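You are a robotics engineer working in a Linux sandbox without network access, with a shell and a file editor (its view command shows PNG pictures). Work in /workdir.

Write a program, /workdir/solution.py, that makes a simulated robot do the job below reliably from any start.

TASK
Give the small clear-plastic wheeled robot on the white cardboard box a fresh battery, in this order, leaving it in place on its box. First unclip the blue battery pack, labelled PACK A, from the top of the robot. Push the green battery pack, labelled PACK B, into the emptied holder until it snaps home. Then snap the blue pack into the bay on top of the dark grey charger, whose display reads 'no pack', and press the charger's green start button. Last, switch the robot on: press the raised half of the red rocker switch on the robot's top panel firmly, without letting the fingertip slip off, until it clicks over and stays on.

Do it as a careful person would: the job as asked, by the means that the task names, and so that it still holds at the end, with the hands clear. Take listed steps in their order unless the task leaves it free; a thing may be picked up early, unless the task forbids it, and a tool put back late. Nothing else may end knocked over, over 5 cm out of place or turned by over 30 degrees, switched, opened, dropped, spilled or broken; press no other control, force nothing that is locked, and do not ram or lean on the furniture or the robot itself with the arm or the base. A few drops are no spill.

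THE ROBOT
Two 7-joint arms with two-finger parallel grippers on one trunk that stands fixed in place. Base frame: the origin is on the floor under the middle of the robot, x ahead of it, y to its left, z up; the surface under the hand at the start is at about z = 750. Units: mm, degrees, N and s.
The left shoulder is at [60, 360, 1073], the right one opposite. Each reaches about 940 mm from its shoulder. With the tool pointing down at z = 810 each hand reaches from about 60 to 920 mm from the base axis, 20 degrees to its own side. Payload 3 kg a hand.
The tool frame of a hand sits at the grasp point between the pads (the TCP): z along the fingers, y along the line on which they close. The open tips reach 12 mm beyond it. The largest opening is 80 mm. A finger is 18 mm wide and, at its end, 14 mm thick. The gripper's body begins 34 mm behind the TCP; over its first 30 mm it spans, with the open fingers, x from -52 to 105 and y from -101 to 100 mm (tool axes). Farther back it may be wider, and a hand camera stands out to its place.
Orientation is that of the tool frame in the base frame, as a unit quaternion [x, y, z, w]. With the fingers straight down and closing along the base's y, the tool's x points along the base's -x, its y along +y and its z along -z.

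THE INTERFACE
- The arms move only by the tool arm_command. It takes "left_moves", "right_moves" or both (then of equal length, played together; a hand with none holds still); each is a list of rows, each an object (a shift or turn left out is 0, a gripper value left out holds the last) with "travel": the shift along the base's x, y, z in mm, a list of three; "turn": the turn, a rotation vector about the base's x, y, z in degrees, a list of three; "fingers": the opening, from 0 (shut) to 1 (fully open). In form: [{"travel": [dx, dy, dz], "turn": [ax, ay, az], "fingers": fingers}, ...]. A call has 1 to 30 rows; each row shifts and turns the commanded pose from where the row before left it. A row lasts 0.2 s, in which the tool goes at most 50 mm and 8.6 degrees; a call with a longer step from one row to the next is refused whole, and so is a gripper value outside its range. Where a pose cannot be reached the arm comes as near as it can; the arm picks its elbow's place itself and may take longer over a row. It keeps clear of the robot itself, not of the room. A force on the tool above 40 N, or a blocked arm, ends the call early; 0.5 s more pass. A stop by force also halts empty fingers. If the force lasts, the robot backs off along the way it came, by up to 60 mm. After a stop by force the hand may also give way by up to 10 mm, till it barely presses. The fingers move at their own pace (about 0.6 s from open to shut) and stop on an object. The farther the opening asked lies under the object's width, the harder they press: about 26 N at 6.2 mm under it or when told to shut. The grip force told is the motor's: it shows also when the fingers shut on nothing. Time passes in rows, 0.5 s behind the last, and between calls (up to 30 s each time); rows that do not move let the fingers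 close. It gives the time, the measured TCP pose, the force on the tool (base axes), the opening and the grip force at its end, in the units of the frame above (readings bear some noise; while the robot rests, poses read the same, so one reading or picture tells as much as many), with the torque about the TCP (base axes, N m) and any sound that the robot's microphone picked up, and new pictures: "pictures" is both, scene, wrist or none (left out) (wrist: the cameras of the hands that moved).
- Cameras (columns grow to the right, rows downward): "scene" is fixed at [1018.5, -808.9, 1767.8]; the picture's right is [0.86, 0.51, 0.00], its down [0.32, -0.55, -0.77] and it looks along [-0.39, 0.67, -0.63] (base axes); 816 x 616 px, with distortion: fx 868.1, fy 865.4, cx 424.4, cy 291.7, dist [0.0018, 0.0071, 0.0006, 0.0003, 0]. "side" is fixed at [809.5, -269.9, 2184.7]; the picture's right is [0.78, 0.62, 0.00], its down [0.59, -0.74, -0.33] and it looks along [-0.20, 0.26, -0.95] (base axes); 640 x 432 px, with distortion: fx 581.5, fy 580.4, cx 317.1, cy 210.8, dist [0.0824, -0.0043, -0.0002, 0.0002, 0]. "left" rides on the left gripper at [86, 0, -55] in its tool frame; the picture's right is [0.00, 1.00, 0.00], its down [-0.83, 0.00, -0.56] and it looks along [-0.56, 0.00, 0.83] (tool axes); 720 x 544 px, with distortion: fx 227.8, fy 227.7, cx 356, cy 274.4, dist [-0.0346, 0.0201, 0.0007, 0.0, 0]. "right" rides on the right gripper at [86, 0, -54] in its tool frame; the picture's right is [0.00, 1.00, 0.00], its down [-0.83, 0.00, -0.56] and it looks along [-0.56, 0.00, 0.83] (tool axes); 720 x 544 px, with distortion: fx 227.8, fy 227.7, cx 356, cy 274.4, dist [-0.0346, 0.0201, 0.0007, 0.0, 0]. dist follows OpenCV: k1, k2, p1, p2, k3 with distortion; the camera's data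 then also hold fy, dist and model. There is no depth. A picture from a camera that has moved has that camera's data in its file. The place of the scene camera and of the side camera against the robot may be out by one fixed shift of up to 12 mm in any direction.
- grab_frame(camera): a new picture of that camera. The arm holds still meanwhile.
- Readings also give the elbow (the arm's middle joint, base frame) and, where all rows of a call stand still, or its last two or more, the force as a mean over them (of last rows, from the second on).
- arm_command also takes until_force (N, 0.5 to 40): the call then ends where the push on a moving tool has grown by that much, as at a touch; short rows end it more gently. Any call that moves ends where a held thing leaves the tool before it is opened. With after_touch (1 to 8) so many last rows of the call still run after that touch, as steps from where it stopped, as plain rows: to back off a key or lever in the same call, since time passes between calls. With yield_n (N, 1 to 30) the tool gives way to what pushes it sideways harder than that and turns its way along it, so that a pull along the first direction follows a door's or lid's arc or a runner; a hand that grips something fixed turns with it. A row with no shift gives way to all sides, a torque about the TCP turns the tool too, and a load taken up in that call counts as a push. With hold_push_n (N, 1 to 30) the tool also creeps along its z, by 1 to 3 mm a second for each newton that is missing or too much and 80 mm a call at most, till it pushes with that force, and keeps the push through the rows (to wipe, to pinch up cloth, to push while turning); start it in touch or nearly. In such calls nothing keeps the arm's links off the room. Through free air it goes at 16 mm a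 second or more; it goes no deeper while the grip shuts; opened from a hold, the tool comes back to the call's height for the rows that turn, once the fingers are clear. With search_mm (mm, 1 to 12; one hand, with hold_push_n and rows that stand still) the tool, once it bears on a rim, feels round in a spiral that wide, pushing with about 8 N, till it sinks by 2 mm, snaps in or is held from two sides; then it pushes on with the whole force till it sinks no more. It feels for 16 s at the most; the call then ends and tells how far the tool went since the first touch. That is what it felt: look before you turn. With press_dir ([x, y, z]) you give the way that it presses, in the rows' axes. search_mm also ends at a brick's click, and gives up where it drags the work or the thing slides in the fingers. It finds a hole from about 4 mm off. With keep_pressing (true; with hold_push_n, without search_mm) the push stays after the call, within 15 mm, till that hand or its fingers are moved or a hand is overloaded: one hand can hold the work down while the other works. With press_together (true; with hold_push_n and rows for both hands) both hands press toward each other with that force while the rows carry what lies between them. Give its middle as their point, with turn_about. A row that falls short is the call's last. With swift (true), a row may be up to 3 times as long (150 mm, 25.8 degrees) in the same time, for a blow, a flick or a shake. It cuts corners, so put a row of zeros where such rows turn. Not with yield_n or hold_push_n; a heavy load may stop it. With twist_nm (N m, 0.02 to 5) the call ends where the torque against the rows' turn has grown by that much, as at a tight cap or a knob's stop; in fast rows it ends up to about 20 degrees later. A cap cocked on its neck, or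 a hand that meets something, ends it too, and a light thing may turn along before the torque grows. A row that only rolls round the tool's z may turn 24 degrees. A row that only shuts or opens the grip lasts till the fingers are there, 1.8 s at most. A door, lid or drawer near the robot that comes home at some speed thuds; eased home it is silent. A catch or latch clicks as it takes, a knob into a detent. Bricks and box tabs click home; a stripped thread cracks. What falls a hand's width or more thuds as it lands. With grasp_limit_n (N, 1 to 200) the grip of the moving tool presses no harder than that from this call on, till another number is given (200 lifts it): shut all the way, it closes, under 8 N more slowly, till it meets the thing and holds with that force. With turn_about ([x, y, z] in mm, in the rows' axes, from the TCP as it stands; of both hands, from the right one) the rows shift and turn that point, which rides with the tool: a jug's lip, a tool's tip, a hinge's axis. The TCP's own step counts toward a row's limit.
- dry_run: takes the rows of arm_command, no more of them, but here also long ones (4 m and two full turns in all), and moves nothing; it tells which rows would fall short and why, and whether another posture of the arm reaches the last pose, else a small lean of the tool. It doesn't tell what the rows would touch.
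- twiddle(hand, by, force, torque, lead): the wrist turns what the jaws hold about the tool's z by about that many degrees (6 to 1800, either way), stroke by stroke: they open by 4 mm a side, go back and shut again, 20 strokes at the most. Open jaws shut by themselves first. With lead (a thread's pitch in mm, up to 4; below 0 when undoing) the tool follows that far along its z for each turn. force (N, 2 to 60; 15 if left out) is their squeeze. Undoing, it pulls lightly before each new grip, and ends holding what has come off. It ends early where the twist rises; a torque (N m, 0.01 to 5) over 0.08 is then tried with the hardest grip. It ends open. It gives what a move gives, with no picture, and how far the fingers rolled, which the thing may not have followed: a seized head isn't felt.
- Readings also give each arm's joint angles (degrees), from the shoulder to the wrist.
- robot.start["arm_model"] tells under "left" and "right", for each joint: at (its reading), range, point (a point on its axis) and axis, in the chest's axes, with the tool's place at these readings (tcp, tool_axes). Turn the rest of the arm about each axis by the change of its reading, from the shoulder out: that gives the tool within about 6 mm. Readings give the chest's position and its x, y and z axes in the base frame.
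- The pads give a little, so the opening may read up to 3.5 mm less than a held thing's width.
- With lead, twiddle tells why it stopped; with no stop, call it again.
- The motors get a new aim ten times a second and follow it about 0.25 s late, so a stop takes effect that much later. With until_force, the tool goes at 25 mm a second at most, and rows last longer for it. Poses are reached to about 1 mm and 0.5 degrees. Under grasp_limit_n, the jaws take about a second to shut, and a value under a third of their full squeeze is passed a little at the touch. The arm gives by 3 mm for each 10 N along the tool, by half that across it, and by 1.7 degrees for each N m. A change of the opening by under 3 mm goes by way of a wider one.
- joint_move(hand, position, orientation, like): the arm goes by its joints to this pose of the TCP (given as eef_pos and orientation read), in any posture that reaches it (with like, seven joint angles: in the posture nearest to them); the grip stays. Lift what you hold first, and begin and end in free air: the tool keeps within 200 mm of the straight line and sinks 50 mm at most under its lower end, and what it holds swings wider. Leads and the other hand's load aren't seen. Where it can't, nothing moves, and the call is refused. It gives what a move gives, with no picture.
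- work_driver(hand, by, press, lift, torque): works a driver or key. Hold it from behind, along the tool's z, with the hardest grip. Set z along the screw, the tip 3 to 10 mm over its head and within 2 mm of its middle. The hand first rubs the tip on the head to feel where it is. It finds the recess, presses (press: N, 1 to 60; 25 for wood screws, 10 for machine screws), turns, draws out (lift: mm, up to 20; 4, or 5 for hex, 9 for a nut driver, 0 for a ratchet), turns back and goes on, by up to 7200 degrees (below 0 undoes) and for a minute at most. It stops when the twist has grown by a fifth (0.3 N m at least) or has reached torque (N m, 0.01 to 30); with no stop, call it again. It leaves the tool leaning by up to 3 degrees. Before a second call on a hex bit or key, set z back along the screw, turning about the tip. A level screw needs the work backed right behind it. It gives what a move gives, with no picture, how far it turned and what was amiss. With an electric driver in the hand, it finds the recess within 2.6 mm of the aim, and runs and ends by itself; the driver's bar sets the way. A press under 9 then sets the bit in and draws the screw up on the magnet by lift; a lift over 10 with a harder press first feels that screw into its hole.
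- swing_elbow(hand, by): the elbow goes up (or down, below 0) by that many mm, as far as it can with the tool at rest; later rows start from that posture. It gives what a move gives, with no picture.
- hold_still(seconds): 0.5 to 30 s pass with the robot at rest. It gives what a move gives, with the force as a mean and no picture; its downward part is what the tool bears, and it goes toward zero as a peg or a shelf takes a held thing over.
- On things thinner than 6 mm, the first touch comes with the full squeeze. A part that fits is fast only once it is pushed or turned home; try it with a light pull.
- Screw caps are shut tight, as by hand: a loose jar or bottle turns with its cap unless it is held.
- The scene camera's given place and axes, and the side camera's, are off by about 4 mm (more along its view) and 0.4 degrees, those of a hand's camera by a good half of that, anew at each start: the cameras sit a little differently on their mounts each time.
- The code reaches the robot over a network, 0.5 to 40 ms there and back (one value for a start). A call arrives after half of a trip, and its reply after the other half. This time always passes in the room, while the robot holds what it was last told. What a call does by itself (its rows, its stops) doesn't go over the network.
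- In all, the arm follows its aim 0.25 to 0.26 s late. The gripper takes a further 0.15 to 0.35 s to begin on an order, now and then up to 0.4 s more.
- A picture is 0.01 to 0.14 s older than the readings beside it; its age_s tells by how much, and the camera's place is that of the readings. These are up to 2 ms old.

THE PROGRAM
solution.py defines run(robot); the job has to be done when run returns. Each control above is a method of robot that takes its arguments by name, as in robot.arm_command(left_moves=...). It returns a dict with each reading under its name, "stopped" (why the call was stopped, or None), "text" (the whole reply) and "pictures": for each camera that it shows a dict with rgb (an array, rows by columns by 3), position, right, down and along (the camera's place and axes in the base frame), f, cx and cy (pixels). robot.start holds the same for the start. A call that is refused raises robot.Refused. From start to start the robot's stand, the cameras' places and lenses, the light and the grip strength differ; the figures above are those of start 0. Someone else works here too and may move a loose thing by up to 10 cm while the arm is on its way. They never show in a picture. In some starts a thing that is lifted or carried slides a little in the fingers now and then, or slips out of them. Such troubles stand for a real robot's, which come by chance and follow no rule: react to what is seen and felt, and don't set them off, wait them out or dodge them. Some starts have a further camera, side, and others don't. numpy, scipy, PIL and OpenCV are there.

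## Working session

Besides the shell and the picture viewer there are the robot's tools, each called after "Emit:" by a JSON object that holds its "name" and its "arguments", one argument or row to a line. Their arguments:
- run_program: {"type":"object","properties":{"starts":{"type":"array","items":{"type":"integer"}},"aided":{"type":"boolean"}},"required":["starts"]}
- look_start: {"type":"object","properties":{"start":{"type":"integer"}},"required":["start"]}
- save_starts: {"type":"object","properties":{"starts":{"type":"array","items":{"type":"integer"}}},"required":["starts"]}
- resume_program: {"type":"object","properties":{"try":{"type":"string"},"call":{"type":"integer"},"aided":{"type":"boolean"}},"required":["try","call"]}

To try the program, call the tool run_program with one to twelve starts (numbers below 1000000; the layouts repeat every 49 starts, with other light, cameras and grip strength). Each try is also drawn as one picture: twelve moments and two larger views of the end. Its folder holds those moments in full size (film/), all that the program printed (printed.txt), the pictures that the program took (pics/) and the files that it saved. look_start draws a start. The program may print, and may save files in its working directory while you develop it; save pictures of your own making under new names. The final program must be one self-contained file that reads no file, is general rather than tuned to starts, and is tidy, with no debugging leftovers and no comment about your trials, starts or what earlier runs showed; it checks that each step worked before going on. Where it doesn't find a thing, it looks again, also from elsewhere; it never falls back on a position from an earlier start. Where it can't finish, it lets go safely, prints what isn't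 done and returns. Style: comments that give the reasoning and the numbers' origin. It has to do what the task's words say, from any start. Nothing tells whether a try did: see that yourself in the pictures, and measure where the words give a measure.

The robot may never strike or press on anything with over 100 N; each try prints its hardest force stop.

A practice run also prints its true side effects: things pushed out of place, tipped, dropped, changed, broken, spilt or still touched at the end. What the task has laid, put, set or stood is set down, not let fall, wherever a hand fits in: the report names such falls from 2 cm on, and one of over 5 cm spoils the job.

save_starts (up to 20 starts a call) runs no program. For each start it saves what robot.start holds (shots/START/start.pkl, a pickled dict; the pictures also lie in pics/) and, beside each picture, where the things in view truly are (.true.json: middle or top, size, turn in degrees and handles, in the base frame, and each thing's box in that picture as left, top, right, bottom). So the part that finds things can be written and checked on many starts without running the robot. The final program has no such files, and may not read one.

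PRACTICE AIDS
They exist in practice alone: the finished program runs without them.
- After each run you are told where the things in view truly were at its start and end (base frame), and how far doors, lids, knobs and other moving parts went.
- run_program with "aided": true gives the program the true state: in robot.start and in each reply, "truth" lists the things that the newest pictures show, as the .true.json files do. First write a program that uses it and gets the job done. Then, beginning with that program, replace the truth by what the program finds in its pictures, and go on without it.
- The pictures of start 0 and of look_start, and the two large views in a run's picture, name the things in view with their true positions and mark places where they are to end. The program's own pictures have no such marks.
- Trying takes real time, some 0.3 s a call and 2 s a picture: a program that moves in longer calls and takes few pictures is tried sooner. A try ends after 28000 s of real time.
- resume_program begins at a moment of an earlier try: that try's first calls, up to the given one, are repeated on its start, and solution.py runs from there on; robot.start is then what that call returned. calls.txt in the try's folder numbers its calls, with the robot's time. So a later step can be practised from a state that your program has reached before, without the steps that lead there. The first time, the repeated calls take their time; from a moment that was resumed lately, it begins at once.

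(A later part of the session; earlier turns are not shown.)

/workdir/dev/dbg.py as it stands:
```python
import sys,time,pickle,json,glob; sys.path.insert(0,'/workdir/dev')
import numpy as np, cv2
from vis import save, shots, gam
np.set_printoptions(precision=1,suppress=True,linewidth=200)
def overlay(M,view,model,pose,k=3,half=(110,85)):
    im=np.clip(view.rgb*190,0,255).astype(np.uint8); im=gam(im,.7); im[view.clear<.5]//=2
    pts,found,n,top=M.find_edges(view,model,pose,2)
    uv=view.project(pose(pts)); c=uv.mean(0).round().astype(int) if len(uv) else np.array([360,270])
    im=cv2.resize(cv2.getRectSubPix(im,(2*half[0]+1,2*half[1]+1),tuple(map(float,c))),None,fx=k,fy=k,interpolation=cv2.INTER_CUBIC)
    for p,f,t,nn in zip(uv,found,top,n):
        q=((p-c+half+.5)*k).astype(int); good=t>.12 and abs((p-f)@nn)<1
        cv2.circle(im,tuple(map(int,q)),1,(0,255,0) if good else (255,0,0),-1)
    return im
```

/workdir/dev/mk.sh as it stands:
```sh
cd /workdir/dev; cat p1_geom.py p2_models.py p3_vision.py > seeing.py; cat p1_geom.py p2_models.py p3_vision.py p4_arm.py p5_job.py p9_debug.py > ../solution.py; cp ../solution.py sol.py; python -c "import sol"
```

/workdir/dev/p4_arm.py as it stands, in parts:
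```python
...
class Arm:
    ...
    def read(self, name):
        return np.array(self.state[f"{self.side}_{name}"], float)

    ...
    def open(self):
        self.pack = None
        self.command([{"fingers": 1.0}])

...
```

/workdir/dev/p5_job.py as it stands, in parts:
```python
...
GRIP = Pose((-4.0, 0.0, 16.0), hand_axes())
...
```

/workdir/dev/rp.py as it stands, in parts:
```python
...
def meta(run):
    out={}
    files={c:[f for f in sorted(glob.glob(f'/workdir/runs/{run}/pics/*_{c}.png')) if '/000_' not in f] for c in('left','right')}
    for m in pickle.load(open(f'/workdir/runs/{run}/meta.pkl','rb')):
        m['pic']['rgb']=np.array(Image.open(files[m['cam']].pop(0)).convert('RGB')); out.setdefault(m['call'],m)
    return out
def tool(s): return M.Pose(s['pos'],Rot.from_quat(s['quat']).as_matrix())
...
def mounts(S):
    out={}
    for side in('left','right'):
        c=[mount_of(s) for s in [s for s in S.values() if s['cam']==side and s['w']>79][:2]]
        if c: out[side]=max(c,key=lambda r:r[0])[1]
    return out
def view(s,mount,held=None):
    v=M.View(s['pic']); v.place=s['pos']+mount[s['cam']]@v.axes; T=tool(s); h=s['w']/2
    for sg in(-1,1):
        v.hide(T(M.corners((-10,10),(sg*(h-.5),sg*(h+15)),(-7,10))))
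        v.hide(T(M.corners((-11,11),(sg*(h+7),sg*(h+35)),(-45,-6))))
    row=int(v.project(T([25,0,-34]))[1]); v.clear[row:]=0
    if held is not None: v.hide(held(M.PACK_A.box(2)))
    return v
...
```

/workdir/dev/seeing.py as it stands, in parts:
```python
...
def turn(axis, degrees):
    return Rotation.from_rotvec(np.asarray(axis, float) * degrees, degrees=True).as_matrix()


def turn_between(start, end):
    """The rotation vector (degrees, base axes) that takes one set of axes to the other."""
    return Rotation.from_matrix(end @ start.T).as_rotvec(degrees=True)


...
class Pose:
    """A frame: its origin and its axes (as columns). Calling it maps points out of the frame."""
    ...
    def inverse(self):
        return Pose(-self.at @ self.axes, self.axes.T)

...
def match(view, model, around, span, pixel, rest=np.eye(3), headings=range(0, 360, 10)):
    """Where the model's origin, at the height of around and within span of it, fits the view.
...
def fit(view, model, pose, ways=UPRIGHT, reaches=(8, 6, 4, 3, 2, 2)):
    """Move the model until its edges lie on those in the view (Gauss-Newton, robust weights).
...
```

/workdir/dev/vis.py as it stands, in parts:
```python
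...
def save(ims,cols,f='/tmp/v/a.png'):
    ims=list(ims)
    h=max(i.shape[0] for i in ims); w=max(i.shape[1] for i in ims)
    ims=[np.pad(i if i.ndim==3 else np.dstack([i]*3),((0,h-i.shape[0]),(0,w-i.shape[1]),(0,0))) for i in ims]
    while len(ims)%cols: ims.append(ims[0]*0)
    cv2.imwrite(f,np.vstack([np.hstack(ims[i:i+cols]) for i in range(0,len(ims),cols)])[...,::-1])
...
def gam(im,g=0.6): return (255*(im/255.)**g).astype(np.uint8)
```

```bash
cd /workdir; cat dev/p9_debug.py dev/x2.py dev/rp.py dev/mkx.sh; ls runs/032_start6 runs/032_start6/pics | head -60
```

```text
def note(*items):
    out = []
    for item in items:
        if isinstance(item, Pose):
            out.append("%s r%s" % (np.round(item.at, 1).tolist(), np.round(turn_between(np.eye(3), item.axes), 1).tolist()))
        elif isinstance(item, (float, np.floating)):
            out.append("%.2f" % item)
        else:
            out.append(str(item))
    LOG.append(" ".join(out))


LOG = []
_run = run


def run(robot):
    class Spy:
        start, Refused = robot.start, robot.Refused
        count = 0

        def __getattr__(self, name):
            def call(**kw):
                reply = getattr(robot, name)(**kw)
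                Spy.count += 1
                extra = [l for l in reply["text"].splitlines() if l.startswith("heard")]
                if reply.get("stopped") and "as much as was asked" not in reply["stopped"]:
                    extra.append(reply["stopped"])
                if reply.get("pictures"):
                    extra.append("pic")
                    for cam, pic in reply["pictures"].items():
                        if cam + "_eef_pos" in reply:
                            META.append(dict(call=Spy.count, cam=cam, pos=reply[cam + "_eef_pos"], quat=reply[cam + "_orientation"], w=reply[cam + "_grip_width"], truth=reply.get("truth"), pic={k: v for k, v in pic.items() if k != "rgb"}))
                if extra:
                    LOG.append("  #%d t%s %s" % (Spy.count, reply.get("time"), extra))
                return reply
            return call

    META = []
    import builtins, pickle, traceback
    global print
    print = lambda *a: (LOG.append(" ".join(map(str, a))), builtins.print(*a))
    try:
        _run(Spy())
    except Exception:
        print(traceback.format_exc()[-900:])
    open("log.txt", "w").write("\n".join(LOG) + "\n")
    pickle.dump(META, open("meta.pkl", "wb"))
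_job_run = run
KINDS = %KINDS%


def run(robot):
    rng = np.random.default_rng(int(abs(sum(robot.start["left_eef_pos"]) * 1000 + sum(robot.start["right_eef_pos"]) * 10)) + %SEED%)
    kind = KINDS[rng.integers(len(KINDS))]
    print("FAULT", kind)
    st = dict(carry=0, done=False)
    travel0, take0, find0, lower0 = Job.travel, Job.take, Job.find_things, Job.lower

    def take(self, arm, pack):
        st["carry"] += 1; st["in_take"] = True
        try:
            return take0(self, arm, pack)
        finally:
            st["in_take"] = False

    def travel(self, arm, target):
        if kind.startswith("drop") and arm.pack and not st["done"] and st["carry"] == int(kind[4]):
            st["done"] = True
            line = [arm.pose, *map(self.aloft, arm.line(target, step=35.0, spin=8.0))]
            k = rng.integers(1, len(line))
            rows = arm.rows(line[:k + 1], 40, 8)
            for i in range(max(0, len(rows) - 2), len(rows)):
                rows[i] = dict(rows[i], fingers=1.0)
            arm.command(rows); arm.shut()
            note("dropped at", arm.pose)
            arm.check_hold()
        travel0(self, arm, target)

    def lower(self, arm, target, force):
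        if kind.startswith("slide") and not st["done"] and st["carry"] == int(kind[5]):
            st["done"] = True
            off = Pose((rng.uniform(-7, 7), 0, rng.uniform(0, 6)), turn(Y, rng.uniform(-10, 25)))
            moved = target * GRIP.inverse() * off * GRIP
            note("slide", off)
            arm.follow([arm.pose, moved.shifted(50 * Z)])
            ok = lower0(self, arm, moved, force)
            st["lie"] = target.inverse() * moved
            return ok
        return lower0(self, arm, target, force)

    look0 = Job.look

    def look(self, arm):
        if "lie" in st and arm.pack:
            arm.grip = st.pop("lie") * arm.grip
        view = look0(self, arm)
        for t in self.state.get("truth") or []:
            if "battery" in str(t.get("name")):
                note("   true", t.get("name"), t.get("middle"), t.get("turn"))
        return view

    def find_things(self):
        find0(self)
        if kind.startswith("move") and not st["done"]:
            st["done"] = True
            old = self.places[PACK_B]
            arm = take0(self, self.left, PACK_B)
            while True:
                a = rng.uniform(0, 360)
                at = old.at + turn(Z, a) @ X * rng.uniform(50, 100)
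                place = Pose(at, turn(Z, old.heading + rng.uniform(-1, 1) * int(kind[4:])))
                tgt = place * arm.grip.inverse()
                if self.has_room(tgt, PACK_B) and self.places[CHARGER].inverse()(at)[1] > 85 and arm.reaches(tgt):
                    break
            self.go(arm, self.over(tgt)); arm.feel(-70 * Z, 4.0, 4.0); arm.open(); arm.rise(60)
            note("moved to", place)
            self.places[PACK_B] = old

    Job.take, Job.travel, Job.find_things, Job.lower, Job.look = take, travel, find_things, lower, look
    _job_run(robot)
from dbg import *
import sol as M
from PIL import Image
from scipy.spatial.transform import Rotation as Rot
def meta(run):
    out={}
    files={c:[f for f in sorted(glob.glob(f'/workdir/runs/{run}/pics/*_{c}.png')) if '/000_' not in f] for c in('left','right')}
    for m in pickle.load(open(f'/workdir/runs/{run}/meta.pkl','rb')):
        m['pic']['rgb']=np.array(Image.open(files[m['cam']].pop(0)).convert('RGB')); out.setdefault(m['call'],m)
    return out
def tool(s): return M.Pose(s['pos'],Rot.from_quat(s['quat']).as_matrix())
def mount_of(s):
    v=M.View(s['pic']); T=tool(s)
    q,p=max((M.fit(v,M.Fingertips,T.shifted(d@v.axes),np.eye(6)[:3],(6,4,2,2)) for d in M.corners((-4,0,4),(-2,2),(-4,4))),key=lambda r:r[0])
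    return q,v.axes@(v.place-p.at)
def mounts(S):
    out={}
    for side in('left','right'):
        c=[mount_of(s) for s in [s for s in S.values() if s['cam']==side and s['w']>79][:2]]
        if c: out[side]=max(c,key=lambda r:r[0])[1]
    return out
def view(s,mount,held=None):
    v=M.View(s['pic']); v.place=s['pos']+mount[s['cam']]@v.axes; T=tool(s); h=s['w']/2
    for sg in(-1,1):
        v.hide(T(M.corners((-10,10),(sg*(h-.5),sg*(h+15)),(-7,10))))
        v.hide(T(M.corners((-11,11),(sg*(h+7),sg*(h+35)),(-45,-6))))
    row=int(v.project(T([25,0,-34]))[1]); v.clear[row:]=0
    if held is not None: v.hide(held(M.PACK_A.box(2)))
    return v
def crop(s,k=1.5): return cv2.resize(gam(s['pic']['rgb'][130:440,200:520],.7),None,fx=k,fy=k,interpolation=cv2.INTER_CUBIC)
# usage: mkx.sh exp.py  -> solution.py with an experiment as run()
cd /workdir/dev; python - "$1" <<'P'
import sys,pickle
am=pickle.load(open('/workdir/shots/0/start.pkl','rb'))['arm_model']
s=''.join(open(f).read() for f in ['p1_geom.py','p2_models.py','p3_vision.py','p4_arm.py','p5_job.py'])
s+='\nAM=%r\n'%am+open(sys.argv[1]).read()+open('p9_debug.py').read()
open('../solution.py','w').write(s)
P
runs/032_start6:
calls.txt
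film
film.png
log.txt
meta.pkl
pics
printed.txt
solution.py

runs/032_start6/pics:
000_left.json
000_left.png
000_right.json
000_right.png
000_scene.json
000_scene.png
000_side.json
000_side.png
005_left.json
005_left.png
008_left.json
008_left.png
011_left.json
011_left.png
027_left.json
027_left.png
036_left.json
036_left.png
045_left.json
045_left.png
062_left.json
062_left.png
070_left.json
070_left.png
075_left.json
075_left.png
078_left.json
078_left.png
082_left.json
082_left.png
086_left.json
086_left.png
091_left.json
091_left.png
095_left.json
095_left.png
```

```bash
cd /workdir; for s in 6 9 10; do echo "=== $s"; cut -c1-190 runs/032_start$s/log.txt | head -70; done
```

```text
=== 6
FAULT drop2
  #3 t12.7 ['pic']
   true battery pack None None
survey the robot 0.99 [922.6, 231.0, 917.0] r[0.0, 0.0, -0.3]
survey the charger 0.98 [685.1, -252.5, 787.0] r[0.0, 0.0, 0.2]
survey pack B 0.88 [624.6, -116.4, 763.0] r[0.0, 0.0, 23.6]
  #5 t25.7 ['pic']
   true battery pack None None
approach the robot 0.99 [924.0, 231.7, 917.3] r[0.0, 0.0, -0.2]
  #8 t29.8 ['pic']
   true battery pack None None
approach pack A 0.82 [924.1, 231.9, 930.3] r[0.0, 0.0, -0.0]
take left [-0.0, 0.0, 0.0] r[0.0, 0.0, -0.0] 72.00
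  #19 t43.0 ['heard: pop']
  #21 t44.8 ['pic']
held 0.95 [-0.1, -0.2, 0.6] r[-0.2, 0.3, -0.2]
   true battery pack None None
spot [524.0, -18.4, 763.6] r[-0.3, -0.3, 0.0] 26.00
  #29 t49.8 ['pic']
held 0.96 [0.2, -0.2, 0.3] r[-0.2, -0.2, -0.1]
   true battery pack None None
   true spare battery pack None None
  #37 t60.1 ['pic']
   true spare battery pack None None
   true battery pack None None
approach pack B 0.99 [624.7, -115.4, 763.0] r[0.0, 0.0, 23.9]
take left [0.0, 0.0, -0.0] r[0.0, 0.0, 0.0] 72.00
  #51 t75.9 ['pic']
held 0.95 [0.1, -0.0, -0.0] r[-0.0, -0.2, 0.1]
   true spare battery pack None None
   true battery pack None None
  #52 t79.6 ['heard: thud']
dropped at [814.4, 208.1, 1003.4] r[-175.2, -2.5, -39.9]
Trouble: pack B is not between the fingers.
  #58 t85.2 ['pic']
   true spare battery pack None None
approach pack B 0.76 [812.8, 82.2, 749.9] r[-24.7, 2.2, -135.6]
  #61 t92.2 ['pic']
   true spare battery pack None None
approach pack B 1.00 [813.8, 87.5, 767.3] r[101.3, 41.2, -101.3]
  #63 t97.9 ['pic']
   true spare battery pack None None
approach pack B 1.00 [813.8, 87.6, 767.3] r[101.4, 41.1, -101.4]
Trouble: neither hand can get at pack B.
  #67 t100.1 ['pic']
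   true spare battery pack None None
approach pack B 1.00 [813.8, 87.6, 767.3] r[101.4, 41.1, -101.4]
Trouble: neither hand can get at pack B.
  #71 t102.3 ['pic']
   true spare battery pack None None
approach pack B 1.00 [813.9, 87.6, 767.3] r[101.2, 41.3, -101.2]
Trouble: neither hand can get at pack B.
  #75 t104.6 ['pic']
   true spare battery pack None None
approach pack B 1.00 [813.8, 87.6, 767.3] r[101.3, 41.2, -101.3]
Trouble: neither hand can get at pack B.
  #79 t106.9 ['pic']
   true spare battery pack None None
approach pack B 1.00 [813.8, 87.6, 767.3] r[101.2, 41.3, -101.2]
Trouble: neither hand can get at pack B.
Not done: snapping pack B into the robot; snapping pack A into the charger; starting the charger; switching the robot on; taking the hands clear.
=== 9
FAULT drop2
  #3 t12.7 ['pic']
   true battery pack None None
survey the robot 0.99 [874.7, 281.5, 917.0] r[0.0, 0.0, -0.6]
survey the charger 0.97 [635.2, -196.9, 787.0] r[0.0, 0.0, -0.1]
survey pack B 0.77 [575.2, -62.3, 763.0] r[0.0, 0.0, 23.6]
  #5 t26.4 ['pic']
   true battery pack None None
approach the robot 0.99 [874.4, 281.9, 917.2] r[0.0, 0.0, -0.4]
  #8 t30.2 ['pic']
   true battery pack None None
approach pack A 0.80 [874.8, 281.9, 930.2] r[0.0, 0.0, -0.4]
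take left [0.0, -0.0, 0.0] r[-0.0, -0.0, 0.0] 72.00
  #16 t41.4 ['heard: pop']
  #18 t43.2 ['pic']
held 0.92 [-0.8, 0.0, -0.0] r[0.2, 0.0, 0.1]
   true battery pack None None
spot [788.0, -13.5, 763.4] r[0.2, -0.0, -0.0] 26.00
  #24 t47.7 ['pic']
held 0.91 [-0.7, -0.0, -0.2] r[0.1, -0.1, 0.1]
   true battery pack None None
   true spare battery pack None None
  #31 t57.8 ['pic']
   true spare battery pack None None
   true battery pack None None
approach pack B 0.99 [574.7, -64.7, 763.0] r[0.0, 0.0, 23.7]
take left [-0.0, 0.0, -0.0] r[-0.0, -0.0, 0.0] 72.00
  #44 t72.7 ['pic']
held 0.95 [0.8, 0.1, -0.2] r[0.6, 0.1, -0.1]
   true spare battery pack None None
   true battery pack None None
  #45 t76.2 ['heard: thud']
dropped at [717.4, 173.5, 1004.2] r[-173.2, -11.1, -40.1]
Trouble: pack B is not between the fingers.
  #51 t81.6 ['pic']
   true spare battery pack None None
approach pack B 1.00 [725.0, 179.9, 763.2] r[0.0, 0.0, 8.0]
  #54 t85.1 ['pic']
   true spare battery pack None None
approach pack B 0.91 [725.1, 179.7, 763.2] r[0.0, 0.0, 7.7]
Trouble: neither hand can get at pack B.
  #56 t87.3 ['pic']
   true spare battery pack None None
approach pack B 0.91 [725.1, 179.7, 763.2] r[0.0, 0.0, 7.7]
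Trouble: neither hand can get at pack B.
  #58 t89.6 ['pic']
   true spare battery pack None None
approach pack B 0.84 [725.0, 179.7, 763.2] r[0.0, 0.0, 7.7]
Trouble: neither hand can get at pack B.
  #60 t91.9 ['pic']
   true spare battery pack None None
approach pack B 0.90 [725.0, 179.7, 763.2] r[0.0, 0.0, 7.7]
Trouble: neither hand can get at pack B.
  #62 t94.1 ['pic']
   true spare battery pack None None
approach pack B 0.86 [725.0, 179.7, 763.2] r[0.0, 0.0, 7.7]
Trouble: neither hand can get at pack B.
Not done: snapping pack B into the robot; snapping pack A into the charger; starting the charger; switching the robot on; taking the hands clear.
=== 10
FAULT drop3
  #3 t12.9 ['pic']
   true battery pack None None
survey the robot 0.99 [823.6, 284.0, 917.0] r[0.0, 0.0, -0.0]
survey the charger 0.88 [588.4, -196.4, 787.0] r[0.0, 0.0, -0.0]
survey pack B 0.76 [526.7, -62.0, 763.0] r[0.0, 0.0, 24.2]
  #5 t26.7 ['pic']
   true battery pack None None
approach the robot 0.99 [824.2, 282.6, 917.1] r[0.0, 0.0, 0.1]
  #8 t30.6 ['pic']
   true battery pack None None
approach pack A 0.83 [824.7, 282.4, 930.1] r[0.0, 0.0, 0.1]
take left [0.0, -0.0, -0.0] r[-0.0, -0.0, -0.0] 72.00
  #19 t44.1 ['heard: pop']
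  #21 t46.0 ['pic']
held 0.88 [-0.7, -0.0, -1.4] r[0.9, 0.3, 0.9]
   true battery pack None None
spot [760.0, 31.1, 764.0] r[1.2, -0.3, -0.0] 26.00
  #27 t49.6 ['pic']
held 0.93 [-0.9, -0.0, -1.3] r[0.2, -0.3, -0.1]
   true battery pack None None
  #35 t65.3 ['pic']
   true spare battery pack None None
   true battery pack None None
approach pack B 1.00 [524.7, -64.9, 763.0] r[0.0, 0.0, 24.1]
take left [0.0, -0.0, 0.0] r[-0.0, -0.0, 0.0] 72.00
  #48 t80.9 ['pic']
held 0.95 [-0.2, 0.2, 0.3] r[0.5, -0.1, 0.1]
   true spare battery pack None None
   true battery pack None None
  #50 t85.5 ['pic']
held 0.94 [-0.7, -0.0, 0.7] r[0.3, -0.4, -0.2]
   true spare battery pack None None
approach the robot 0.96 [823.8, 283.0, 916.7] r[0.0, 0.0, 0.1]
  #52 t89.2 ['pic']
held 0.78 [-5.9, -1.5, 5.4] r[1.6, -17.4, 1.4]
   true spare battery pack None None
close 0.95 [824.2, 282.4, 916.7] r[0.0, 0.0, 0.1] [0.4, -0.6, 0.0] r[0.0, 0.0, -0.0]
Trouble: pack B has slid in the fingers.
spot [744.0, -100.7, 764.5] r[2.1, 1.4, 0.0] 42.00
  #86 t95.6 ['pic']
held 0.96 [-0.3, 0.1, 0.4] r[0.5, -0.4, 0.0]
   true spare battery pack None None
   true battery pack None None
  #93 t106.3 ['pic']
   true spare battery pack None None
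   true battery pack None None
approach pack B 0.84 [745.8, -102.1, 762.7] r[0.0, 0.0, 0.3]
take left [-0.0, 0.0, -0.0] r[-0.0, 0.0, 0.0] 72.00
  #106 t121.5 ['pic']
held 0.92 [0.1, 0.2, -0.3] r[0.5, -0.4, 0.6]
   true spare battery pack None None
   true battery pack None None
  #107 t124.7 ['heard: thud']
dropped at [732.6, 163.3, 1003.9] r[175.3, 0.4, 40.9]
Trouble: pack B is not between the fingers.
  #113 t130.2 ['pic']
   true spare battery pack None None
approach pack B 0.97 [719.3, 138.5, 762.7] r[-136.0, 117.9, 0.0]
  #116 t136.2 ['pic']
   true spare battery pack None None
   true battery pack None None
approach pack B 0.89 [721.3, 138.3, 762.7] r[-136.2, 117.7, 0.0]
Trouble: neither hand can get at pack B.
  #120 t138.4 ['pic']
   true spare battery pack None None
   true battery pack None None
approach pack B 0.96 [720.3, 138.2, 762.7] r[-136.2, 117.7, 0.0]
Trouble: neither hand can get at pack B.
  #124 t140.8 ['pic']
```

```bash
cd /workdir/dev; sh mk.sh; cat dbg.py vis.py | head -60; python - <<'E'
from rp import *
from vis import grid
ims=[]
for run,c in (('032_start6',63),('032_start9',54),('032_start10',116),('032_start10',52)):
    S=meta(run); ims.append(gam(S[c]['pic']['rgb'],.8))
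save(np.vstack([np.hstack(ims[:2]),np.hstack(ims[2:])]))
E
```

```text
import sys,time,pickle,json,glob; sys.path.insert(0,'/workdir/dev')
import numpy as np, cv2
from vis import save, shots, gam
np.set_printoptions(precision=1,suppress=True,linewidth=200)
def overlay(M,view,model,pose,k=3,half=(110,85)):
    im=np.clip(view.rgb*190,0,255).astype(np.uint8); im=gam(im,.7); im[view.clear<.5]//=2
    pts,found,n,top=M.find_edges(view,model,pose,2)
    uv=view.project(pose(pts)); c=uv.mean(0).round().astype(int) if len(uv) else np.array([360,270])
    im=cv2.resize(cv2.getRectSubPix(im,(2*half[0]+1,2*half[1]+1),tuple(map(float,c))),None,fx=k,fy=k,interpolation=cv2.INTER_CUBIC)
    for p,f,t,nn in zip(uv,found,top,n):
        q=((p-c+half+.5)*k).astype(int); good=t>.12 and abs((p-f)@nn)<1
        cv2.circle(im,tuple(map(int,q)),1,(0,255,0) if good else (255,0,0),-1)
    return im
import numpy as np, cv2, pickle, json
def project(c,P):
    d=np.asarray(P,float)-c['position']
    z=d@np.asarray(c['along']); x=d@np.asarray(c['right'])/z; y=d@np.asarray(c['down'])/z
    k1,k2,p1,p2,k3=c['dist']; r2=x*x+y*y; g=1+r2*(k1+r2*(k2+r2*k3))
    xd=x*g+2*p1*x*y+p2*(r2+2*x*x); yd=y*g+p1*(r2+2*y*y)+2*p2*x*y
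    return np.stack([c['cx']+c['f']*xd,c['cy']+c['fy']*yd],-1)
def ray(c,uv):
    K=np.array([[c['f'],0,c['cx']],[0,c['fy'],c['cy']],[0,0,1]])
    n=cv2.undistortPoints(np.array(uv,float).reshape(-1,1,2),K,np.array(c['dist'],float)).reshape(-1,2)
    d=n[:,:1]*np.array(c['right'])+n[:,1:]*np.array(c['down'])+np.array(c['along'])
    return d/np.linalg.norm(d,axis=1,keepdims=True)
def plane(c,o,u,v,hu,hv,s):
    a=np.arange(-hu,hu+1e-6,1/s); b=np.arange(-hv,hv+1e-6,1/s)
    P=np.array(o,float)+a[None,:,None]*np.array(u,float)+b[:,None,None]*np.array(v,float)
    m=project(c,P).astype(np.float32)
    return cv2.remap(c['rgb'],m[...,0],m[...,1],cv2.INTER_CUBIC)
def grid(im,hu,hv,s,st=10):
    im=im.copy()
    for a in range(-int(hu//st)*st,int(hu)+1,st):
        x=int(round((a+hu)*s)); im[::4,min(x,im.shape[1]-1)]=(0,255,255); cv2.putText(im,str(a),(x+2,12),0,.4,(255,255,0))
    for a in range(-int(hv//st)*st,int(hv)+1,st):
        y=int(round((a+hv)*s)); im[min(y,im.shape[0]-1),::4]=(0,255,255); cv2.putText(im,str(a),(2,y-2),0,.4,(255,255,0))
    return im
def save(ims,cols,f='/tmp/v/a.png'):
    ims=list(ims)
    h=max(i.shape[0] for i in ims); w=max(i.shape[1] for i in ims)
    ims=[np.pad(i if i.ndim==3 else np.dstack([i]*3),((0,h-i.shape[0]),(0,w-i.shape[1]),(0,0))) for i in ims]
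    while len(ims)%cols: ims.append(ims[0]*0)
    cv2.imwrite(f,np.vstack([np.hstack(ims[i:i+cols]) for i in range(0,len(ims),cols)])[...,::-1])
def shots(run): return {s['tag']:s for s in pickle.load(open(f'/workdir/runs/{run}/shots.pkl','rb'))}
def gam(im,g=0.6): return (255*(im/255.)**g).astype(np.uint8)Traceback (most recent call last):
  File "<stdin>", line 6, in <module>
TypeError: save() missing 1 required positional argument: 'cols'
```

View /tmp/v/a.png

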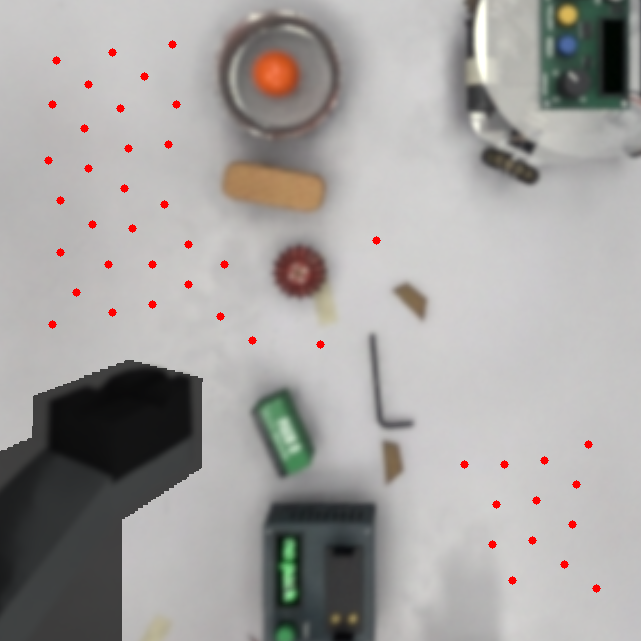

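```bash
cd /workdir/dev; python - <<'E'
from rp import *
ims=[]
for run,c in (('032_start6',63),('032_start9',54),('032_start10',116),('032_start10',52)):
    S=meta(run); ims.append(gam(S[c]['pic']['rgb'],.8))
save(ims,2)
E
```

```text
(no output)
```

View /tmp/v/a.png

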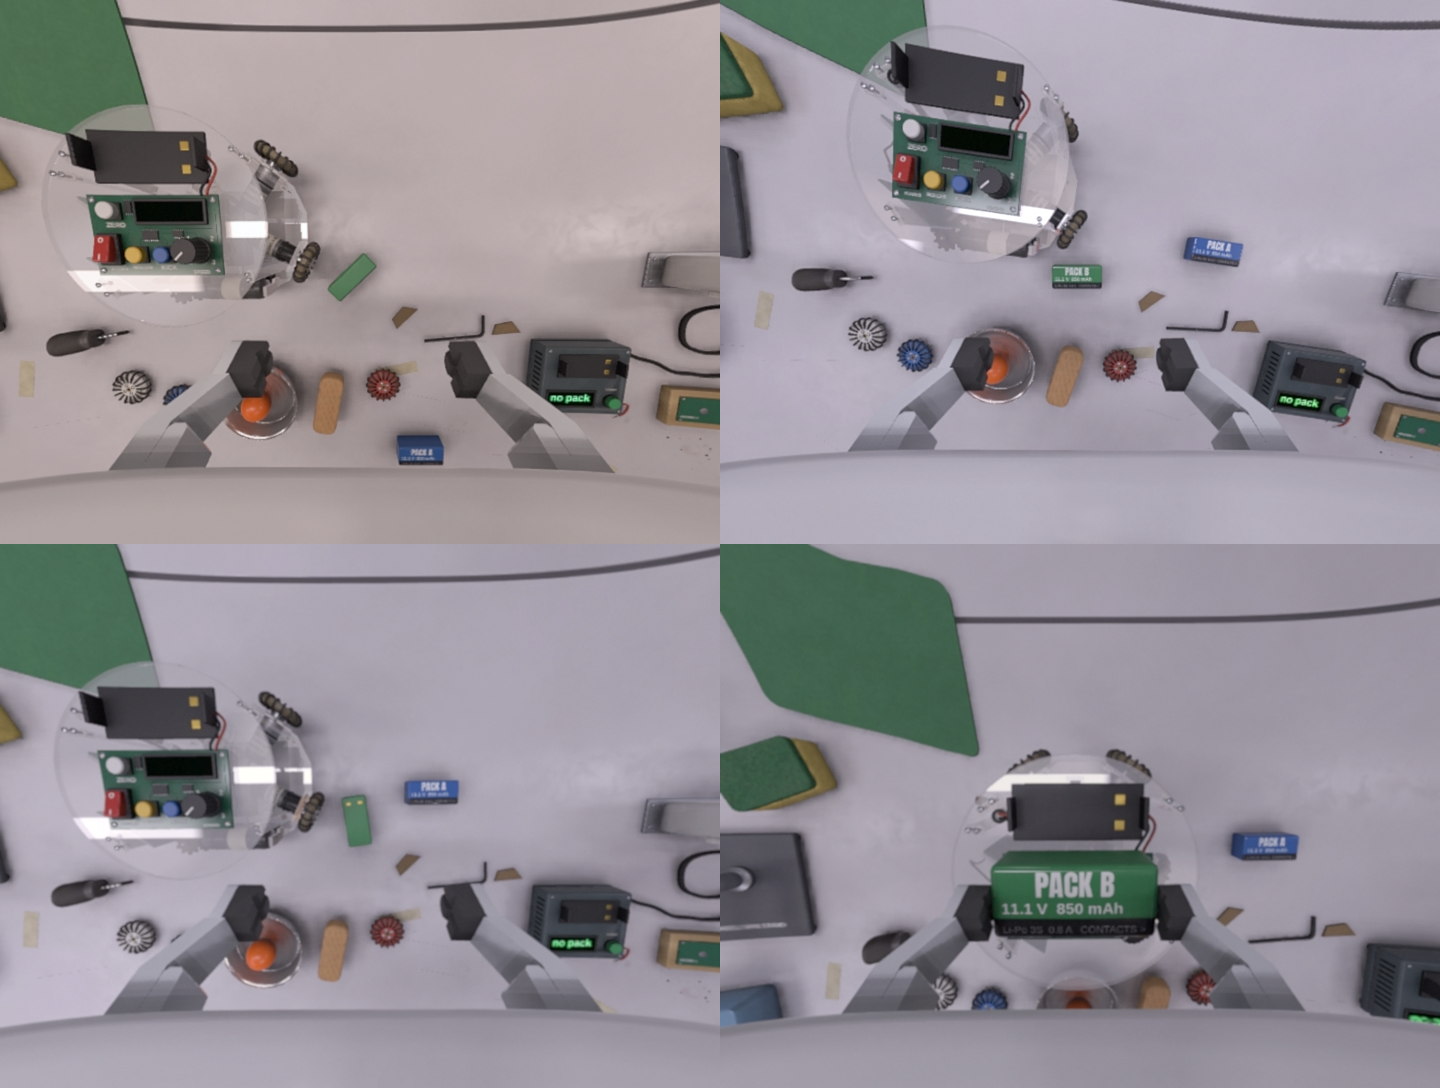

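```bash
cd /workdir/dev; cat > t19.py <<'E'
from rp import *
import re,os
runs=sorted(os.path.basename(r) for r in glob.glob('/workdir/runs/0[23][0-9]_*') if int(os.path.basename(r)[:3])>=29)
ims=[]
def f(p): return "%s %s"%(np.round(p.at,1),np.round(M.turn_between(np.eye(3),p.axes),1))
for run in runs:
    try: S=meta(run)
    except Exception as e: print(run,'x'); continue
    mt=mounts(S); L=open(f'/workdir/runs/{run}/log.txt').read().splitlines()
    call=None; helds=[]
    for l in L:
        m=re.match(r"\s+#(\d+) .*'pic'",l)
        if m: call=int(m.group(1))
        if l.startswith('held'):
            v=[float(x) for x in re.findall(r"-?\d+\.\d+",l)]
            helds.append((call,v[0],M.Pose(v[1:4],M.turn(np.array(v[4:7]),1))*M.GRIP.inverse()))
        if l.startswith('close') and len(helds)>1:
            c,q,g=helds[-1]; g0=helds[-2][2]; s=S[c]; v=view(s,mt); T=tool(s)
            pack=M.PACK_B if s['cam']=='left' else M.PACK_A
            q1,p1=M.fit(v,pack,T*g0,M.ANY_WAY); q2,p2=M.fit(v,pack,T*g0,M.ANY_WAY,(3,2,2))
            print(run,c,s['cam'],'log %.2f'%q,f(g0.inverse()*g),'| wide %.2f'%q1,f((T*g0).inverse()*p1),'| narrow %.2f'%q2,f((T*g0).inverse()*p2))
            if q<0.82 and len(ims)<6: ims+= [overlay(M,v,pack,p1,3,(105,60)),overlay(M,v,pack,p2,3,(105,60))]
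save(ims,2)
E
python t19.py
```

```text
029_start20457 59 left log 0.90 [-0.3 -0.  -0.7] [-0.4 -0.8  0.2] | wide 0.89 [-0.3  0.  -0.6] [-0.3 -0.7  0.2] | narrow 0.87 [-0.3  0.  -0.6] [-0.3 -0.8  0.2]
029_start20457 101 right log 0.97 [ 0.4 -0.1  0.5] [ 0.1 -0.6 -0. ] | wide 0.97 [ 0.3 -0.   0.5] [ 0.2 -0.6 -0.1] | narrow 0.97 [ 0.3 -0.   0.5] [ 0.2 -0.6 -0.1]
029_start31338 54 left log 0.90 [0.2 0.1 0.4] [ 0.2  0.7 -0. ] | wide 0.90 [0.2 0.  0.3] [0.1 0.7 0.1] | narrow 0.90 [0.1 0.1 0.3] [0.2 0.7 0. ]
029_start31338 84 right log 0.96 [ 0.2 -0.   0.2] [-0.  -0.2  0.1] | wide 0.96 [ 0.2 -0.   0.1] [-0.  -0.1  0.1] | narrow 0.96 [ 0.2 -0.   0.1] [-0.1 -0.2  0.1]
029_start47001 51 left log 0.79 [ 0.  -0.   0.2] [-0.   0.3  0.1] | wide 0.76 [-0.  -0.   0.2] [0.  0.2 0.1] | narrow 0.77 [-0.  -0.   0.2] [-0.   0.3  0.1]
029_start47001 79 right log 0.98 [ 0.6 -0.   0.7] [ 0.2 -1.1 -0. ] | wide 0.98 [0.5 0.1 0.7] [ 0.2 -1.1 -0.1] | narrow 0.98 [0.5 0.1 0.7] [ 0.2 -1.1 -0.1]
029_start512345 54 left log 0.89 [ 0.1 -0.   0.2] [-0.1  0.4  0.2] | wide 0.88 [ 0.1 -0.   0.2] [-0.1  0.4  0.2] | narrow 0.89 [ 0.1 -0.   0.2] [0.  0.4 0.2]
029_start512345 85 right log 0.95 [0.2 0.  0.2] [ 0.2 -0.4 -0.1] | wide 0.95 [0.2 0.  0.2] [ 0.2 -0.4 -0.1] | narrow 0.95 [0.2 0.  0.2] [ 0.1 -0.4 -0.1]
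029_start777777 51 left log 0.77 [-0.1 -0.  -0.1] [-0.   0.4 -0. ] | wide 0.76 [-0.1 -0.1 -0.1] [-0.1  0.3  0.1] | narrow 0.76 [-0.1 -0.1 -0.2] [-0.2  0.2  0.1]
029_start777777 82 right log 0.97 [0.3 0.  0.1] [ 0.  -0.6 -0. ] | wide 0.97 [0.2 0.  0.1] [ 0.  -0.6  0.1] | narrow 0.97 [0.2 0.  0.1] [ 0.  -0.5 -0. ]
029_start900013 52 left log 0.76 [ 0.   0.  -0.1] [ 0.2  0.1 -0.1] | wide 0.75 [ 0.1  0.  -0.1] [ 0.3  0.  -0.1] | narrow 0.75 [ 0.1  0.  -0. ] [ 0.3  0.1 -0.1]
029_start900013 84 right log 0.97 [0.2 0.1 0.3] [ 0.2 -0.5  0.1] | wide 0.97 [0.3 0.  0.3] [ 0.2 -0.5  0. ] | narrow 0.97 [0.3 0.  0.3] [ 0.2 -0.5  0. ]
030_start0 78 left log 0.89 [0.1 0.1 0.5] [ 0.8  0.1 -0. ] | wide 0.91 [0.1 0.1 0.4] [ 0.8  0.2 -0.1] | narrow 0.91 [0.1 0.1 0.5] [ 0.8  0.1 -0.1]
030_start0 101 left log 0.92 [ 0.  -0.   0.2] [-0.  -0.1 -0. ] | wide 0.92 [-0.  -0.   0.2] [-0.1 -0.1  0.1] | narrow 0.92 [-0.   0.   0.2] [-0.1 -0.1  0. ]
030_start0 133 right log 0.95 [ 0.3 -0.1  0.3] [-0.  -0.4  0.1] | wide 0.95 [ 0.3 -0.1  0.3] [-0.  -0.4  0. ] | narrow 0.95 [ 0.3 -0.1  0.4] [-0.  -0.4  0.1]
030_start1 76 left log 0.88 [ 0.1 -0.   0.2] [-0.5  0.5  0.4] | wide 0.90 [ 0.1 -0.1  0.2] [-0.7  0.5  0.5] | narrow 0.91 [ 0.1 -0.1  0.2] [-0.7  0.5  0.5]
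030_start1 108 right log 0.97 [0.3 0.  0.3] [ 0.  -0.5 -0.1] | wide 0.97 [ 0.3 -0.   0.3] [ 0.1 -0.5 -0.1] | narrow 0.97 [ 0.3 -0.   0.3] [ 0.1 -0.5 -0.1]
030_start2 72 left log 0.95 [-0.1  0.   0.1] [ 0.   0.7 -0.1] | wide 0.95 [-0.1  0.   0.2] [ 0.1  0.7 -0.1] | narrow 0.95 [-0.1  0.   0.2] [ 0.1  0.7 -0.1]
030_start2 101 right log 0.97 [ 0.1 -0.1  0.2] [-0.  -0.3  0.1] | wide 0.97 [ 0.1 -0.1  0.2] [-0.  -0.3  0. ] | narrow 0.97 [ 0.1 -0.1  0.2] [-0.  -0.3  0. ]
030_start3 74 left log 0.78 [-0.   0.  -0.2] [ 0.2 -0.  -0.1] | wide 0.78 [-0.   0.1 -0.2] [ 0.2 -0.  -0.1] | narrow 0.78 [-0.   0.1 -0.2] [ 0.3 -0.1 -0.2]
030_start3 112 right log 0.96 [ 0.2 -0.1  0.2] [-0.  -0.2 -0. ] | wide 0.96 [ 0.2 -0.1  0.2] [ 0.  -0.3 -0. ] | narrow 0.96 [ 0.2 -0.1  0.2] [ 0.  -0.3 -0. ]
030_start4 170 left log 0.92 [-0.2 -0.  -0.6] [-0.  -0.4  0. ] | wide 0.92 [-0.2  0.  -0.6] [-0.  -0.4  0. ] | narrow 0.92 [-0.2  0.  -0.6] [-0.  -0.3  0. ]
030_start4 207 right log 0.95 [ 0.2 -0.   0.3] [ 0.4 -0.5 -0.1] | wide 0.95 [ 0.3 -0.   0.3] [ 0.3 -0.5 -0.1] | narrow 0.95 [ 0.3 -0.   0.3] [ 0.3 -0.5 -0.1]
032_start10 52 left log 0.78 [-7.4  2.  -7. ] [ 1.9 17.  -0.9] | wide 0.74 [-0.   0.2 -0.1] [ 0.9  0.2 -0.4] | narrow 0.75 [0.  0.2 0. ] [ 0.8  0.4 -0.4]
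032_start11 108 left log 0.95 [-0.1  0.  -0.4] [ 0.2 -0.3 -0.1] | wide 0.94 [-0.1 -0.  -0.4] [ 0.2 -0.3 -0.1] | narrow 0.95 [-0.1  0.  -0.4] [ 0.2 -0.3 -0.2]
032_start11 140 right log 0.96 [0.2 0.  0.3] [ 0.  -0.3  0.1] | wide 0.96 [0.2 0.  0.3] [ 0.  -0.3  0.2] | narrow 0.96 [0.2 0.  0.3] [ 0.  -0.3  0.2]
032_start12 72 left log 0.93 [-0.3  0.1 -0.6] [ 0.1 -0.3  0. ] | wide 0.94 [-0.2  0.1 -0.6] [ 0.  -0.2  0. ] | narrow 0.94 [-0.2  0.1 -0.6] [ 0.  -0.3  0.1]
032_start12 104 right log 0.96 [ 0.3 -0.1  0.3] [-0.1 -0.3 -0. ] | wide 0.96 [ 0.2 -0.1  0.3] [-0.1 -0.3 -0. ] | narrow 0.96 [ 0.2 -0.1  0.3] [-0.1 -0.4 -0. ]
032_start5 77 left log 0.81 [-6.9  2.2 -5.8] [ 2.1 17.4 -0.7] | wide 0.78 [0.1 0.  0.4] [0.  0.8 0. ] | narrow 0.79 [0.1 0.  0.4] [ 0.1  0.7 -0. ]
032_start5 136 left log 0.81 [-6.5  1.5 -5.8] [-0.7 16.8  0.2] | wide 0.63 [0.7 0.8 2.3] [ 4.2  1.4 -1.2] | narrow 0.77 [0.  0.  0.1] [ 0.2  0.4 -0.1]
032_start5 195 left log 0.77 [0.2 0.  0.2] [-0.   0.4 -0. ] | wide 0.77 [ 0.2 -0.   0.3] [-0.1  0.4 -0. ] | narrow 0.77 [ 0.2 -0.   0.3] [-0.   0.4 -0. ]
032_start5 228 right log 0.97 [0.3 0.  0.4] [-0.  -0.6  0. ] | wide 0.97 [ 0.3 -0.   0.4] [ 0.  -0.6 -0. ] | narrow 0.97 [ 0.3 -0.   0.4] [-0.  -0.6 -0. ]
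032_start7 52 left log 0.79 [-0.   0.1 -0.1] [ 0.3  0.3 -0.2] | wide 0.77 [-0.1 -0.  -0.1] [ 0.1  0.3 -0. ] | narrow 0.77 [-0.1  0.  -0.1] [ 0.2  0.2 -0.1]
032_start7 135 right log 0.96 [ 0.4 -0.1  0.7] [ 0.2 -0.7 -0.2] | wide 0.96 [ 0.5 -0.1  0.7] [ 0.3 -0.7 -0.3] | narrow 0.96 [ 0.5 -0.1  0.7] [ 0.3 -0.7 -0.3]
032_start8 48 left log 0.93 [ 0.2 -0.   0.3] [ 0.2 -0.1 -0. ] | wide 0.93 [ 0.2 -0.1  0.3] [ 0.2 -0.1 -0. ] | narrow 0.93 [ 0.2 -0.1  0.3] [ 0.2 -0.1 -0. ]
032_start8 82 right log 0.97 [0.5 0.  0.6] [ 0.2 -0.9 -0.2] | wide 0.97 [0.5 0.  0.7] [ 0.2 -0.9 -0.2] | narrow 0.97 [0.5 0.  0.7] [ 0.2 -0.9 -0.2]
```

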